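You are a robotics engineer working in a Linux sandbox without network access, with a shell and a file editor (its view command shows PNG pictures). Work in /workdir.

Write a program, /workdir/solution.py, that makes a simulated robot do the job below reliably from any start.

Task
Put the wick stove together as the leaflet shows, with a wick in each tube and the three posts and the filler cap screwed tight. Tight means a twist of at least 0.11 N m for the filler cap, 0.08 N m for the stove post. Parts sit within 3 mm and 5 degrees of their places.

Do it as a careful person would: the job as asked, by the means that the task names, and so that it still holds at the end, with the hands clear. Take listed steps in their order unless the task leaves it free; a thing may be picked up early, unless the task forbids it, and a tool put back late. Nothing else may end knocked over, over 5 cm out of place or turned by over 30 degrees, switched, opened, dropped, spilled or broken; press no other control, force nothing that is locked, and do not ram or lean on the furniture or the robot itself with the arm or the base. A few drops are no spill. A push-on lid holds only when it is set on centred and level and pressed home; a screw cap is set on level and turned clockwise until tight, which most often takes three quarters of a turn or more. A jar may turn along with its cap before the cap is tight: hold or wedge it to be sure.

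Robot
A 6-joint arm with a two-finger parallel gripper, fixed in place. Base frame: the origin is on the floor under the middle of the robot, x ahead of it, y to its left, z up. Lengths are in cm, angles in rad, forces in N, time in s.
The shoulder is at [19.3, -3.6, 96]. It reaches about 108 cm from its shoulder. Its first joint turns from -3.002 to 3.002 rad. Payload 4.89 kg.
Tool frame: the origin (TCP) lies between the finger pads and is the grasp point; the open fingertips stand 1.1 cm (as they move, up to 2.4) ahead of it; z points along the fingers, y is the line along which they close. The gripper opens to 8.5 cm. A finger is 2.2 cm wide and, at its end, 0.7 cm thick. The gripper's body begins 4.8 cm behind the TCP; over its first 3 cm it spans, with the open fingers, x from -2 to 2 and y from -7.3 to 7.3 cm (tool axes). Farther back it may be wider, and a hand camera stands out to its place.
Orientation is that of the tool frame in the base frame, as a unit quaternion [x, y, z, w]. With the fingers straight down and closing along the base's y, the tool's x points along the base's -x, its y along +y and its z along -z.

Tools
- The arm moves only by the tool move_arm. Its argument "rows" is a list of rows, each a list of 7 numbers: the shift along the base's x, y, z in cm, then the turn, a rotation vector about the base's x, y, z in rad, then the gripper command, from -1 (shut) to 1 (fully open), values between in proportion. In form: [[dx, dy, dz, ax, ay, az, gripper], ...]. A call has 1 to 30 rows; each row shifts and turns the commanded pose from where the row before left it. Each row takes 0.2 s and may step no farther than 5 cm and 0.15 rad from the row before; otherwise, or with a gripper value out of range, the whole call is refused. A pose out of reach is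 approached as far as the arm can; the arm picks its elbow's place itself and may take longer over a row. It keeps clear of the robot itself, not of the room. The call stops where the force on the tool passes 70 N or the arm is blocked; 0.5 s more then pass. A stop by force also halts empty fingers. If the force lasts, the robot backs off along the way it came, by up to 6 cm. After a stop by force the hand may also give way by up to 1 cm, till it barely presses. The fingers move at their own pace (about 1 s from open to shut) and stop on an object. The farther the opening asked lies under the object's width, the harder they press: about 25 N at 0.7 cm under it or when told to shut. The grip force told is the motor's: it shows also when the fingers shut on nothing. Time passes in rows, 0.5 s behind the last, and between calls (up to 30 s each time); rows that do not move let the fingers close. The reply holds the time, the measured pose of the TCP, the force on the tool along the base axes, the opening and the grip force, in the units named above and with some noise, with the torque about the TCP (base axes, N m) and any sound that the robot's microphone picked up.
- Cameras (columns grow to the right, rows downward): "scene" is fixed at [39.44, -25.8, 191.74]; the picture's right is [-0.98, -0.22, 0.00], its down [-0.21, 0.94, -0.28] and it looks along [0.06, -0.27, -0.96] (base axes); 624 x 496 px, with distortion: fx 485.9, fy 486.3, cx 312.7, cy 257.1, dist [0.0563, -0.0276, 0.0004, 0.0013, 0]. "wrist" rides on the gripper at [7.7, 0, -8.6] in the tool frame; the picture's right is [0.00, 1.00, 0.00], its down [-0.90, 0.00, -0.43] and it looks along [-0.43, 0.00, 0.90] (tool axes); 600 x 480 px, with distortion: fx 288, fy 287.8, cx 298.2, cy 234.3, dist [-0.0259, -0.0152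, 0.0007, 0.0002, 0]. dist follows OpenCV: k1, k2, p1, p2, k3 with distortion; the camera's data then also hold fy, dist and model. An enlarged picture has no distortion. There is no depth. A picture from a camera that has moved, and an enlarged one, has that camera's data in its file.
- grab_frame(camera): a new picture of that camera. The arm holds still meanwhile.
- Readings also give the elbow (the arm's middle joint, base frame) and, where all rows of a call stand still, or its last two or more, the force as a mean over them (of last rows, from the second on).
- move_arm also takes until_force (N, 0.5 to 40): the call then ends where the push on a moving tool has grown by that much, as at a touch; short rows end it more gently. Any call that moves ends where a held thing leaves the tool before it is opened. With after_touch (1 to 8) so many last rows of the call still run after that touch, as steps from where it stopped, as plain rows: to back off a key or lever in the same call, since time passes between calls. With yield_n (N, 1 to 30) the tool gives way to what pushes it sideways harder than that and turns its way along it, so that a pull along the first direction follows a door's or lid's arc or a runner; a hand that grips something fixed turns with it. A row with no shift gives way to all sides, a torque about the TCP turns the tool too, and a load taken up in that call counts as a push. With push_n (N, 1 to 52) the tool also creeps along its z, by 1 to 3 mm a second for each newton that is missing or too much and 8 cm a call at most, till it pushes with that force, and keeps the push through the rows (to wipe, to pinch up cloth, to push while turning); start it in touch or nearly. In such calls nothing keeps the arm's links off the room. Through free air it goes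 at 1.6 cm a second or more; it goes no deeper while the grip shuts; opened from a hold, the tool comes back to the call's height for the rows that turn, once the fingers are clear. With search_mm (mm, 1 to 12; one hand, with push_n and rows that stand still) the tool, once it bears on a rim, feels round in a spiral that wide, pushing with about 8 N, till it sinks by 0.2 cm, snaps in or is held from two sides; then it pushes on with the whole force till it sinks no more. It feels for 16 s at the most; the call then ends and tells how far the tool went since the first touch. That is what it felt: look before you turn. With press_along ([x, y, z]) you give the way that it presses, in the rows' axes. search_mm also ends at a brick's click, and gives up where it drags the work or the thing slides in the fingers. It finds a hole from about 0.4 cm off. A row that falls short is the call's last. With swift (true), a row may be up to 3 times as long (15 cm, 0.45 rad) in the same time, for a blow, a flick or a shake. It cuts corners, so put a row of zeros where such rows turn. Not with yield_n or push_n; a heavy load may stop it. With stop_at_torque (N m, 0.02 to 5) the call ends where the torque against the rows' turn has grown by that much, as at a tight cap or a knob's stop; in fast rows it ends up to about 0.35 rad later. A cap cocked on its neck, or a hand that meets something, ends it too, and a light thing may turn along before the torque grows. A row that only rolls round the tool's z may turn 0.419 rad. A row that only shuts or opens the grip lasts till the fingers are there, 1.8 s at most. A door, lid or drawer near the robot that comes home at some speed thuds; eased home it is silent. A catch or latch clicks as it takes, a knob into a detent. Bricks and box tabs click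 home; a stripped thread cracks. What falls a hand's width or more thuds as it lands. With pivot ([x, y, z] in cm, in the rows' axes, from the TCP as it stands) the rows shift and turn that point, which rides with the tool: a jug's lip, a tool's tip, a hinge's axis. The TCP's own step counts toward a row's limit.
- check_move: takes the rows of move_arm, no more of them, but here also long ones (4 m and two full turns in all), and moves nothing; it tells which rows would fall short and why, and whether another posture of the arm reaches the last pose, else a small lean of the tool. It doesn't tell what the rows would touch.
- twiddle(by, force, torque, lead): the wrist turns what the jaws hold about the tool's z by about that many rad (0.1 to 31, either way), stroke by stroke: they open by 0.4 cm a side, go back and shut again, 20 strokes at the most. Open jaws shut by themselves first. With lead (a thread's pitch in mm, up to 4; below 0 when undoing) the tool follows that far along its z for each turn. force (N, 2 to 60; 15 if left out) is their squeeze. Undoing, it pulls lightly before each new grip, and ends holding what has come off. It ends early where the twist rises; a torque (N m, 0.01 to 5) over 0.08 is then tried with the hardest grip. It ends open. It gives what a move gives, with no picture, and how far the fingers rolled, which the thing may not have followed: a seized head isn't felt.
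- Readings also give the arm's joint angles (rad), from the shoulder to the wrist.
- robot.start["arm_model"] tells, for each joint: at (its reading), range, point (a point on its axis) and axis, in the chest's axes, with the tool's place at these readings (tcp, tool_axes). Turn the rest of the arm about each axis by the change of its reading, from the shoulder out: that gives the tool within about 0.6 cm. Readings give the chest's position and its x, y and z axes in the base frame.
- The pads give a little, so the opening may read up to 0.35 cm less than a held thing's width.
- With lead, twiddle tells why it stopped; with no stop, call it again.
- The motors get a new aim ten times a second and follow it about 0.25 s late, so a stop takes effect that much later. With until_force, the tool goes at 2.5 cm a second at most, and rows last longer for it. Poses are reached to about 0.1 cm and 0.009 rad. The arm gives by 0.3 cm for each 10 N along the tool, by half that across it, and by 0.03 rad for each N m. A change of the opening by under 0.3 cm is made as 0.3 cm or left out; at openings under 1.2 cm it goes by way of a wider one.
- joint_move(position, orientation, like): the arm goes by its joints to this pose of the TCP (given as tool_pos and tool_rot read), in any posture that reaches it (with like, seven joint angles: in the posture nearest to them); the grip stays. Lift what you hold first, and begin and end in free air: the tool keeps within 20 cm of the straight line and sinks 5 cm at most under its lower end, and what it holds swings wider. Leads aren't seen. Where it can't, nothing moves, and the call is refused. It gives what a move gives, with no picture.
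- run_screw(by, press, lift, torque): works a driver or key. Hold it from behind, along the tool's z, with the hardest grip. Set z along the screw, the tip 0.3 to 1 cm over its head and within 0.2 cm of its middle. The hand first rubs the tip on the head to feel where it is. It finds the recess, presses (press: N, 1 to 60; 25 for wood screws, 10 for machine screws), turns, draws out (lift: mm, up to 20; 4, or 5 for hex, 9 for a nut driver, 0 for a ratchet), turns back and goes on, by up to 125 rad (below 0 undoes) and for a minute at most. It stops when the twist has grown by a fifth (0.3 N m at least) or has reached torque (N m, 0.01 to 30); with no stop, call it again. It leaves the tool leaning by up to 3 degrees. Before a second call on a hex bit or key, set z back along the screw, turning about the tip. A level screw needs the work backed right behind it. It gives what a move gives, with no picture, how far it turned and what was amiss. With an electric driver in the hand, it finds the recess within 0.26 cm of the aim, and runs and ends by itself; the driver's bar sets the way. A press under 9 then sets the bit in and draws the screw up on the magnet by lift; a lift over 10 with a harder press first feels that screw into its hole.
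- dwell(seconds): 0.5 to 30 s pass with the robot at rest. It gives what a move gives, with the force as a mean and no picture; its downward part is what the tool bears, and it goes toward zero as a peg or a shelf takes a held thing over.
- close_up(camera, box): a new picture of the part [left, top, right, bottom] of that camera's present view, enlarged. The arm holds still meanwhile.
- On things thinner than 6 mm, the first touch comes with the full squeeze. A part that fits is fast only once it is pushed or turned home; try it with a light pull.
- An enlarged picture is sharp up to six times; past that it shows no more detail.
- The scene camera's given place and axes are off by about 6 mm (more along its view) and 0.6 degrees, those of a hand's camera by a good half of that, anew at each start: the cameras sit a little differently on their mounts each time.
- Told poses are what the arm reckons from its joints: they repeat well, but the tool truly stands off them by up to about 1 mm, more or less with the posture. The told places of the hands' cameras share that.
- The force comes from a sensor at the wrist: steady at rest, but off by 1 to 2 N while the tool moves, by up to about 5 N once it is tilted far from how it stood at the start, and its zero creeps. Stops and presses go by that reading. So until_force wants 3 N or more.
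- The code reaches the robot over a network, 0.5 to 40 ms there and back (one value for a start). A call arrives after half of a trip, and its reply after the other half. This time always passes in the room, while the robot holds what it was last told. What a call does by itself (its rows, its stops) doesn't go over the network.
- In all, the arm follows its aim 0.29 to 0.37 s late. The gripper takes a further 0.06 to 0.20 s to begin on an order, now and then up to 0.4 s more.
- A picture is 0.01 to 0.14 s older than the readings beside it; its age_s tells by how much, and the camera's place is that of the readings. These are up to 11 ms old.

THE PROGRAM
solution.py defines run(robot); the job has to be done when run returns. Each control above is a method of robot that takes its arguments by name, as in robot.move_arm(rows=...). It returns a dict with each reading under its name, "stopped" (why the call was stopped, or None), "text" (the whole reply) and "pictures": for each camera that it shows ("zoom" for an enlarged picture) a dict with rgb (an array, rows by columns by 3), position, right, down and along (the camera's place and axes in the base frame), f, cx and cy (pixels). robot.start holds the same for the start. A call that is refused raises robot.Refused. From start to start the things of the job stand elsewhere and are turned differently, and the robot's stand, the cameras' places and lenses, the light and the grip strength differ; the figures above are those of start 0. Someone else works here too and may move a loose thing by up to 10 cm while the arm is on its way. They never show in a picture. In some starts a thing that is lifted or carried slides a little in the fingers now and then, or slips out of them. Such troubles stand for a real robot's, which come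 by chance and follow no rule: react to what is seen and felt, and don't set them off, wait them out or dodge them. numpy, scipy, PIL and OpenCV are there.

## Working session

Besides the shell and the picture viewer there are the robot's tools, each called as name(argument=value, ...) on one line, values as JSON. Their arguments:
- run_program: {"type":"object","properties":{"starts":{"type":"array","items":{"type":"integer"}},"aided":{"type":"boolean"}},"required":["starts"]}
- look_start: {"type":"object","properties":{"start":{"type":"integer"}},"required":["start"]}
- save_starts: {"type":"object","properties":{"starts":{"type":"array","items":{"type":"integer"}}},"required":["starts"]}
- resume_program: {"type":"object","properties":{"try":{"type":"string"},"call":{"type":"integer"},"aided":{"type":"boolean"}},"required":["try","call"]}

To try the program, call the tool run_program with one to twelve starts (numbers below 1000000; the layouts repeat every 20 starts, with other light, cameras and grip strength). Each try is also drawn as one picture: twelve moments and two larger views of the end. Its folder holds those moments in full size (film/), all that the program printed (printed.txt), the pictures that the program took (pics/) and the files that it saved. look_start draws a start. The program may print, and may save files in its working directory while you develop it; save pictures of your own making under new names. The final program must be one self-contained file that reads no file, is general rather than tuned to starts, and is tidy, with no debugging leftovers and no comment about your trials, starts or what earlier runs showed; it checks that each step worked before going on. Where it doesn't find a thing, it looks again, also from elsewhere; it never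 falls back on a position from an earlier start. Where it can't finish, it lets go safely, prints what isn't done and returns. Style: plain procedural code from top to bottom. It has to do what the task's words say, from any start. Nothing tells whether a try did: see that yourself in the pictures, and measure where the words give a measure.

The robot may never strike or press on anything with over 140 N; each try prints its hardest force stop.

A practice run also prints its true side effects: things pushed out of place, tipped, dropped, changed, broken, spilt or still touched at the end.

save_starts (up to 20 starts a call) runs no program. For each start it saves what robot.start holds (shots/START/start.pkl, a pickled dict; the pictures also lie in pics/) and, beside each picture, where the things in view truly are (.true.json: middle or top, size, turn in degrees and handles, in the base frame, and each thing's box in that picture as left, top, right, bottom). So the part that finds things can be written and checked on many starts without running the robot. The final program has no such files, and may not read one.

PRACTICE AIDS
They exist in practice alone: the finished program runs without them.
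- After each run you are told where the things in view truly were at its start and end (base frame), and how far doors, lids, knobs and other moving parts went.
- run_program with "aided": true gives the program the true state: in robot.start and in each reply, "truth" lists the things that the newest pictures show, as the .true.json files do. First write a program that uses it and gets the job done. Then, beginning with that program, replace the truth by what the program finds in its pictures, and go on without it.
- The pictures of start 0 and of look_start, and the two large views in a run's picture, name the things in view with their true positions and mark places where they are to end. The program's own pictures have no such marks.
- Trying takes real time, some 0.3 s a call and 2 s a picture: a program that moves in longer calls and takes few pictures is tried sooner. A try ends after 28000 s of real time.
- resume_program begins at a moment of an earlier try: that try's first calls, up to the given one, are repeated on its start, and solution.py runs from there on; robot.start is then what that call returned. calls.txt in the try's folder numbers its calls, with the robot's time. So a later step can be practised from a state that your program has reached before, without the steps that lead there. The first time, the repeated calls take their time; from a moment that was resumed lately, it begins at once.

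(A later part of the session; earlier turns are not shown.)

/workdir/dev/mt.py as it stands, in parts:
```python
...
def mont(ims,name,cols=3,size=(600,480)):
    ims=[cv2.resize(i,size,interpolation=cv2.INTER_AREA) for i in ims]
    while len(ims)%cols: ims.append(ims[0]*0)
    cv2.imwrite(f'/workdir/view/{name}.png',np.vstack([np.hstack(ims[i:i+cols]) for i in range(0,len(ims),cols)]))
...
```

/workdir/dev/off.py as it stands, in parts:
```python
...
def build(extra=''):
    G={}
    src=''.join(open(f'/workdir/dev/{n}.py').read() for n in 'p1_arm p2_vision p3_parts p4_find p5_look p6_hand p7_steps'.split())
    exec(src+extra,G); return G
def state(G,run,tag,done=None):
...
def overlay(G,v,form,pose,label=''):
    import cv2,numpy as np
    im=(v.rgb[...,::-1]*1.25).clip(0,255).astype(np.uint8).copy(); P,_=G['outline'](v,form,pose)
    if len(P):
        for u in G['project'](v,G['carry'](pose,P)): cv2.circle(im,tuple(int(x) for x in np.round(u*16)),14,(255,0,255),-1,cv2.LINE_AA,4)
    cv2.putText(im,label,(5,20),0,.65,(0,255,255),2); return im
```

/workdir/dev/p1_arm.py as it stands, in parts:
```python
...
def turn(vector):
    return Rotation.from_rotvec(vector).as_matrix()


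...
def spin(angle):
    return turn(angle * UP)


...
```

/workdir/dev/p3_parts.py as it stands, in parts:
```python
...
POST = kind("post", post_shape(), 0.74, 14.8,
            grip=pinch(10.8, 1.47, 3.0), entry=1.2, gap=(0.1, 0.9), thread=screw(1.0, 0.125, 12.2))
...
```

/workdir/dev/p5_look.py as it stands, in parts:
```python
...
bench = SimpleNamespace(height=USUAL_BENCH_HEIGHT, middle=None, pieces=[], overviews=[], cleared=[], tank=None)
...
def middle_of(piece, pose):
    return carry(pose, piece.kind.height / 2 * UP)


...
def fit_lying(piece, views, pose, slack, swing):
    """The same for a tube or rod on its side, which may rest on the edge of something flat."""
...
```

View /workdir/view/a.png

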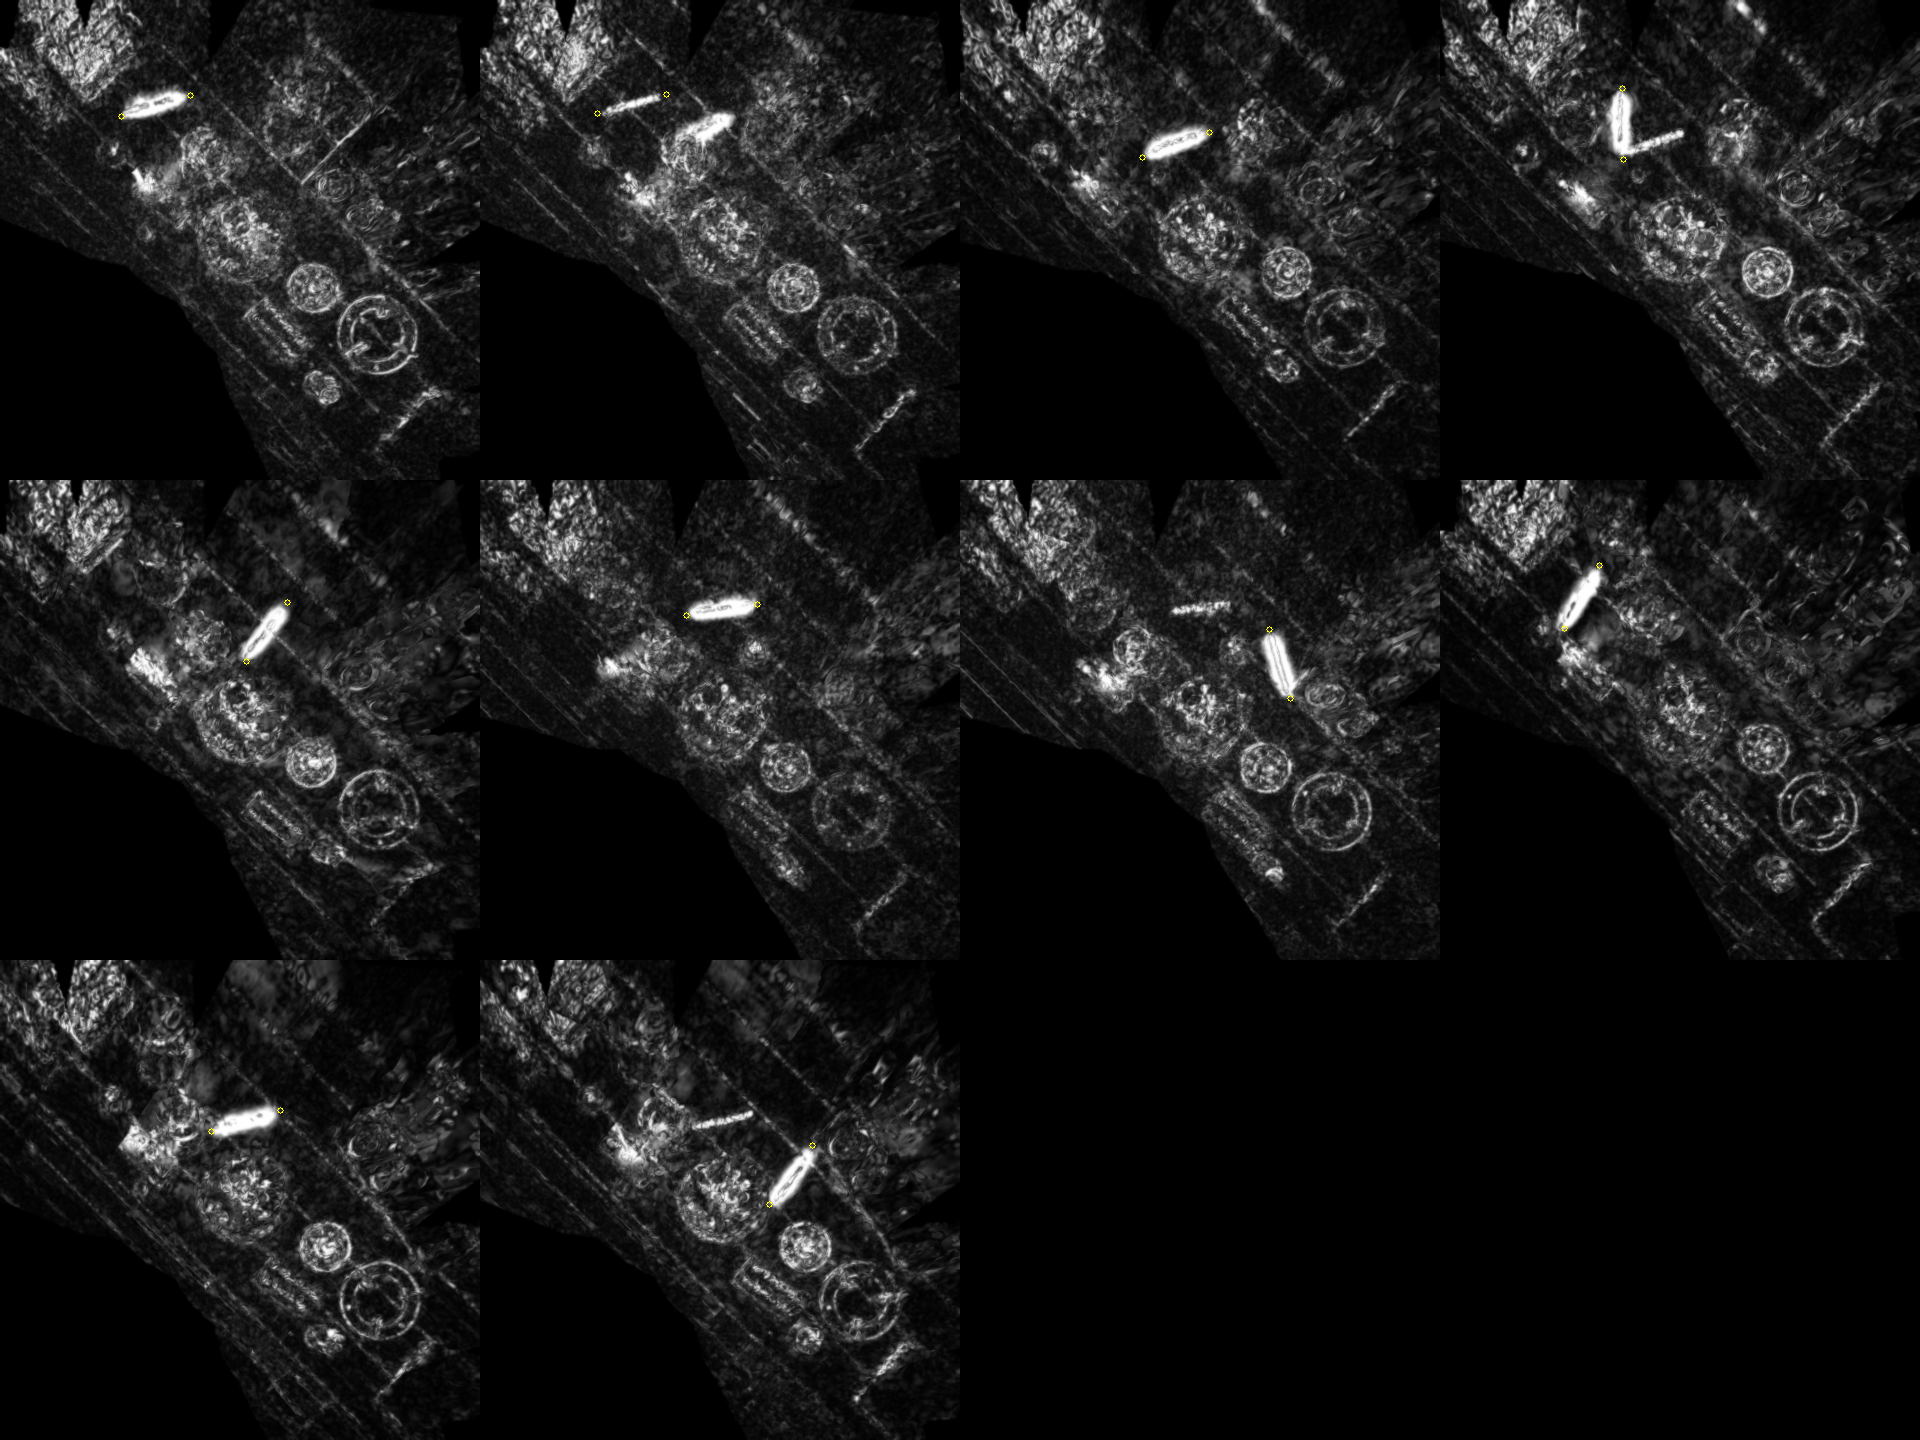

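```bash
cd /workdir; cat > dev/t33.py <<'E'
import sys; sys.path.insert(0,'/workdir/dev')
from off import *; from mt import mont; import off,cv2,time
np.set_printoptions(suppress=True,precision=2,linewidth=200)
G=build(); globals().update({k:v for k,v in G.items() if k not in('view','state','pics')})
def fat(v,g):
    v.rgb=v.rgb.astype(np.float32); smooth, level = cv2.GaussianBlur(v.rgb, (0, 0), g[1]), cv2.GaussianBlur(v.rgb, (0, 0), 4) + 15
    v.slopes=[g[0]*cv2.Sobel(smooth, -1, *o) / (8 * level) for o in ((1, 0), (0, 1))]; return v
R=pickle.load(open('/tmp/rods.pkl','rb')); R=[r for r in R if '21/lay1' not in r[0]]+[('077',(0,np.array([29.6,-95.4,73.55]),2.72))]
ims=[]
for f,(sc,mid,ang) in R:
    if f=='077': off.state(G,'076_start100','survey',15); V=[pickle.load(open(f'/workdir/runs/077_start100/v_close{k}.pkl','rb'))[0] for k in range(3)]; true=-0.4
    else: off.state(G,f.split('/')[3],'survey'); V=pickle.load(open(f,'rb'))['close']; true=ang
    post=[p for p in bench.pieces if p.kind is POST][1]; post.on=post.pose=None; line_=f[-18:]
    for g in ((1,.8),(3,1.2)):
        V=[fat(v,g) for v in V]; line_+=' |'
        for vs in (V,V[:1],V[1:2],V[2:]):
            r=[]
            for a in (true,true+np.pi):
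                Rm=spin(a)@turn([0,np.pi/2,0]); r.append(fit_lying(post,vs,(mid-7.4*Rm[:,2],Rm),1.2,.08))
            line_+=' %.2f/%.2f'%(r[0][1],r[1][1])
            if vs is V and g[0]>1: ims.append(overlay(G,V[0],POST.form,r[0][0],'%.2f'%r[0][1])); d=middle_of(post,r[0][0])-mid
    print(line_,d[:2])
mont(ims,'a',4,(500,400))
E
timeout 550 python3 dev/t33.py
```

```text
0_start21/lay0.pkl | 0.40/0.37 0.51/0.38 0.46/0.38 0.54/0.53 | 0.37/0.31 0.46/0.52 0.47/0.40 0.36/0.47 [-1.14 -0.24]
0_start23/lay0.pkl | 0.44/0.54 0.51/0.39 0.65/0.55 0.39/0.50 | 0.45/0.44 0.56/0.32 0.61/0.57 0.37/0.47 [-0.4  -0.45]
0_start23/lay1.pkl | 0.38/0.54 0.52/0.51 0.52/0.49 0.53/0.34 | 0.37/0.52 0.48/0.34 0.46/0.45 0.42/0.36 [-0.37 -0.33]
0_start24/lay0.pkl | 0.54/0.50 0.31/0.29 0.48/0.38 0.58/0.48 | 0.32/0.50 0.32/0.36 0.40/0.45 0.48/0.36 [-0.72  0.43]
0_start26/lay0.pkl | 0.40/0.34 0.48/0.43 0.63/0.64 0.42/0.44 | 0.41/0.34 0.44/0.29 0.57/0.38 0.37/0.45 [-0.58 -0.23]
0_start26/lay1.pkl | 0.44/0.66 0.47/0.48 0.39/0.58 0.64/0.72 | 0.41/0.68 0.30/0.31 0.37/0.56 0.35/0.30 [-0.08  0.19]
0_start28/lay0.pkl | 0.39/0.35 0.43/0.33 0.30/0.55 0.44/0.56 | 0.43/0.27 0.49/0.28 0.36/0.32 0.34/0.34 [-1.18  1.01]
0_start29/lay0.pkl | 0.32/0.58 0.41/0.38 0.46/0.38 0.37/0.60 | 0.30/0.34 0.45/0.43 0.36/0.29 0.41/0.37 [-0.82  0.19]
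0_start29/lay1.pkl | 0.38/0.30 0.36/0.24 0.62/0.32 0.45/0.32 | 0.38/0.28 0.37/0.33 0.57/0.30 0.43/0.26 [0.16 0.41]
077 | 0.39/0.54 0.44/0.29 0.32/0.29 0.41/0.52 | 0.37/0.23 0.40/0.31 0.30/0.31 0.32/0.33 [ 0.26 -0.03]
```

View /workdir/view/a.png

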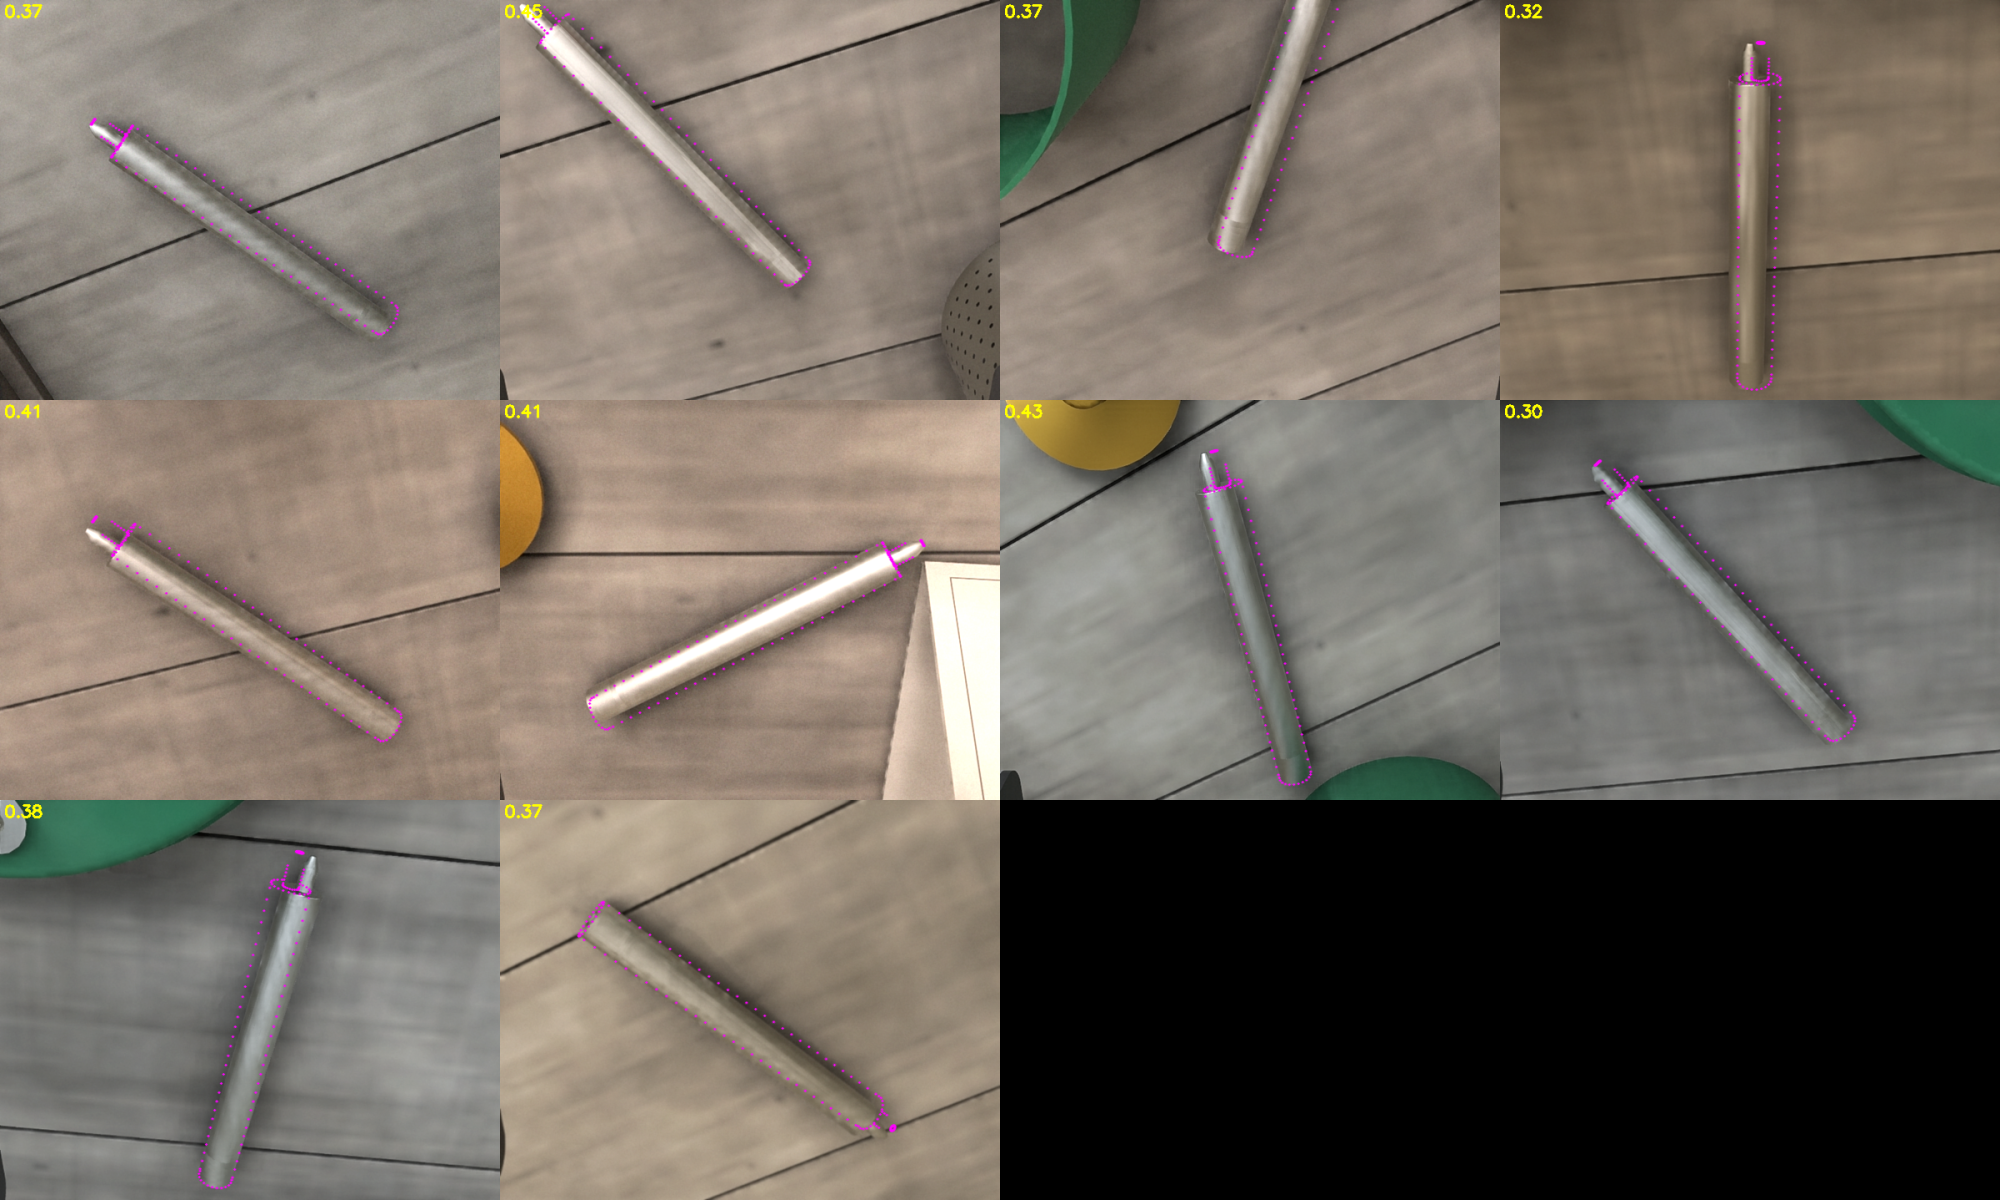

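```bash
cd /workdir && cat dev/build.sh && dev/build.sh && wc -l solution.py && awk 'length>115' solution.py | wc -l && diff <(cat bak/079/p*.py) <(cat dev/p*.py) && echo same
```

```text
#!/bin/bash
cd /workdir/dev; cat p1_arm.py p2_vision.py p3_parts.py p4_find.py p5_look.py p6_hand.py p7_steps.py > ../solution.py
[ -n "$1" ] && cat dbg.py "$@" >> ../solution.py
python3 -m pyflakes ../solution.py 2>/dev/null | head; python3 -m py_compile ../solution.py && wc -l ../solution.py
1570 ../solution.py
1570 solution.py
0
1570a1571,1663
> import glob,re
> def pic(run,call):
>     calls=[int(l.split()[0]) for l in open(f'/workdir/runs/{run}/calls.txt') if re.search('close_up|grab_frame',l)]
>     F=[f for f in sorted(glob.glob(f'/workdir/runs/{run}/pics/*.png'),key=lambda f:int(f.split('/')[-1].split('_')[0])) if '/000_' not in f]
>     return F[calls.index(call)] if len(F)==len(calls) else (len(F),len(calls))
> import sys,glob,re,numpy as np
> np.set_printoptions(suppress=True,precision=2,sign='+',floatmode='fixed')
> A=lambda s:np.array(s.split(),float)
> for d in sorted(sum([glob.glob(f'/workdir/runs/{a}*') for a in sys.argv[1:]],[])):
>     T=open(d+'/log.txt').read()
>     for blk in re.split(r'STEP ',T)[1:]:
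>         if not re.match(r'\d+ post',blk): continue
>         fin=re.findall(r'sits_right post q=\S+ n=\d+ \[(.*?)\]',blk)
>         if not fin: continue
>         fin=A(fin[-1]); out=[]; drift=np.zeros(3); tks=[]
>         tankfin=A(re.findall(r'track_tank tank q=\S+ n=\d+ \[(.*?)\]',blk)[-1]); u=fin[:2]-tankfin[:2]; u/=np.linalg.norm(u); B=np.array([u,[-u[1],u[0]]])
>         k=0
>         for l in blk.split('\n'):
>             if 'PLAN_GRASP' in l: lean=l.split('lean ')[1][:4]; k=0; drift=np.zeros(3)
>             m=re.search(r'check_hold post q=(\S+) n=(\d+) \[(.*?)\] d \[(.*?)\]',l)
>             if m:
>                 k+=1; nh=m.group(2)
>                 if k>2: drift+=A(m.group(4))
>             m=re.search(r'track_tank tank q=(\S+) n=(\d+) \[(.*?)\]',l)
>             if m: nt=m.group(2); tk=A(m.group(3)); tks.append(tk)
>             m=re.search(r'SINK post attempt (\d) gap (\S+) off \[(.*?)\]',l)
>             if m and (float(m.group(2))>.9 or m.group(1)!='0' or '-a' in sys.argv or int(nh)<100): print(d[-2:],blk[:2],'lean',lean,'a',m.group(1),'gap',m.group(2),'nh',nh,'nt',nt,'drift',drift[:2],'tank-fin(rad,tan)',B@(tk-tankfin)[:2],'off',B@A(m.group(3)),'hi',B@(tks[0]-tankfin)[:2])
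> import pickle
> def run(robot):
>     arm.robot=robot; take_reply(robot.start)
>     T={t['name']:t for t in robot.start['truth']}
>     sc=robot.start['pictures']['scene']; log=[]; out=open('log.txt','w')
>     def L(*a): print(*a,file=out,flush=True)
>     def show(name,P,rad):
>         q=np.array([sc['right'],sc['down'],sc['along']])@(P-sc['position']); u,v=sc['cx']+sc['f']*q[0]/q[2],sc['cy']+sc['f']*q[1]/q[2]; h=sc['f']*rad/q[2]
>         r=robot.close_up(camera='scene',box=[u-1.25*h,v-h,u+1.25*h,v+h]); log.append((name,arm.pose,r['pictures']['zoom'],arm.reply['width']))
>     hi=lambda p:(np.r_[p[0][:2],106],p[1])
>     move(hi(arm.pose))
>     C=lambda n:np.array(T[n]['centre'])
>     wy=np.radians(-133)
>     ry=np.radians(-115)
>     jobs=[('cap',C('filler cap'),73.25,3.0,-1.0,2.2,1.8),('plate',C('burner plate'),74.1,2.5,-.6,6.5,3),('spreader',C('flame spreader'),74.3,1.8,-0.4,4,3),
>       ('wick',np.array([59.8,-28.3,0]),77.6,.7,wy+np.pi/2,3.5,3.5),('post',np.array([34.3,-57.3,0]),84,1.5,-.8,9,5),('narrow',C('narrow chimney'),77,5.7,-.3,5,4)]
>     for t in robot.start['truth']: 
>         if 'post' in t['name']: L(t)
>     for name,c,ztip,w,hd,rad,ahead in jobs:
>         if name=='post':
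>             ps=[t for t in arm.reply['truth'] if t['name']=='stove post']; L(ps)
>             if not ps: continue
>             c=np.array(ps[0]['centre'])
>         g=(np.r_[c[:2],ztip+tip_length(w)],hand_turn(hd))
>         set_opening(min(w+2,8.5))
>         move(hi(g),shifted(g,4*UP)); settle(shifted(g,4*UP))
>         log.append((name+' pre',arm.pose,robot.grab_frame(camera='wrist')['pictures']['wrist'],arm.reply['width']))
>         L(name,move(g,step=1,until_force=8)); f0=wrench()
>         L('width',set_opening(0),arm.reply['finger_force'],wrench()[0]-f0[0])
>         L(move(shifted(g,5*UP),step=1)); f=wrench(); L('weight',f[0]-f0[0],f[1]-f0[1],arm.reply['width'])
>         log.append((name+' held',arm.pose,robot.grab_frame(camera='wrist')['pictures']['wrist'],arm.reply['width']))
>         P=np.array([74,-5,116.])
>         move(hi(g),(P,hand_turn(0)))
>         for hd2,ln,fix in ((0.55,1.45,0),(1.35,1.6,0)):
>             L(move((P,hand_turn(hd2,ln))),arm.pose[0],arm.reply['joint angles'])
>             show(name,P+ahead*arm.pose[1][:,2],rad)
>         move((P,hand_turn(0)),hi(g),shifted(g,4*UP)); settle(shifted(g,4*UP))
>         L(move(shifted(g,-.2*UP),step=.3,until_force=6),arm.pose[0]-g[0])
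>         set_opening(min(w+2,8.5)); move(hi(g))
>         robot.grab_frame(camera='scene'); robot.grab_frame(camera='wrist'); wrench()
>     pickle.dump(log,open('log.pkl','wb'))
> import pickle
> def run(robot):
>     arm.robot=robot; take_reply(robot.start); log=[]
>     T={t['name']:np.array(t['centre']) for t in robot.start['truth']}
>     move((np.r_[arm.pose[0][:2],106],arm.pose[1]))
>     for name,c,rad,d in (('plate',T['burner plate'],6.8,24),('ring',T['pan ring'],10.5,28),('narrow',T['narrow chimney'],5.5,24),('wicks',np.array([48.2,-25.7,77]),4.5,22),('middle',T['middle chimney'],7.5,28),('jacket',T['green jacket'],9,30),('posts',np.array([18.5,-58.2,82]),9,30),('post',np.array([21.9,-54.6,87]),3,22),('cap',T['filler cap'],3.6,33),('spreader',T['flame spreader'],4.5,33)):
>         for roll,lean in ((-2,0),(-1,.35),(0,0),(1,.35),(2,0),(2.8,0)):
>             R=hand_turn(arm_heading(c)+roll,lean); al=R@[-.43,0,.903]
>             p=(c-al*(d+6*lean)-R@[7.7,0,-8.6],R)
>             if not reachable(p): continue
>             move(p); h=288*rad/(d+6*lean)
>             r=robot.close_up(camera='wrist',box=[298-h*1.25,234-h,298+h*1.25,234+h])
>             log.append((name,0,0,r['pictures']['zoom']))
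>         move((np.r_[arm.pose[0][:2],102],hand_turn(heading_of(arm.pose[1]))))
>     pickle.dump(log,open('log.pkl','wb'))
> import pickle
> def run(robot):
>     arm.robot=robot; take_reply(robot.start); log=[]
>     T={t['name']:np.array(t['centre']) for t in robot.start['truth']}
>     move((np.r_[arm.pose[0][:2],110],arm.pose[1]))
>     az=bearing(T['stove tank']-BASE_AXIS)
>     for a in (.5,0,-.5):
>         p=(np.r_[(BASE_AXIS+66*ray(az+a))[:2],119],hand_turn(az+a,.1)); move(p)
>         log.append(('over',0,0,robot.grab_frame(camera='wrist')['pictures']['wrist'])); wrench(); log.append(('truth',arm.reply['truth'],reachable(p),arm.pose[0]-p[0]))
>     pickle.dump(log,open('log.pkl','wb'))
```

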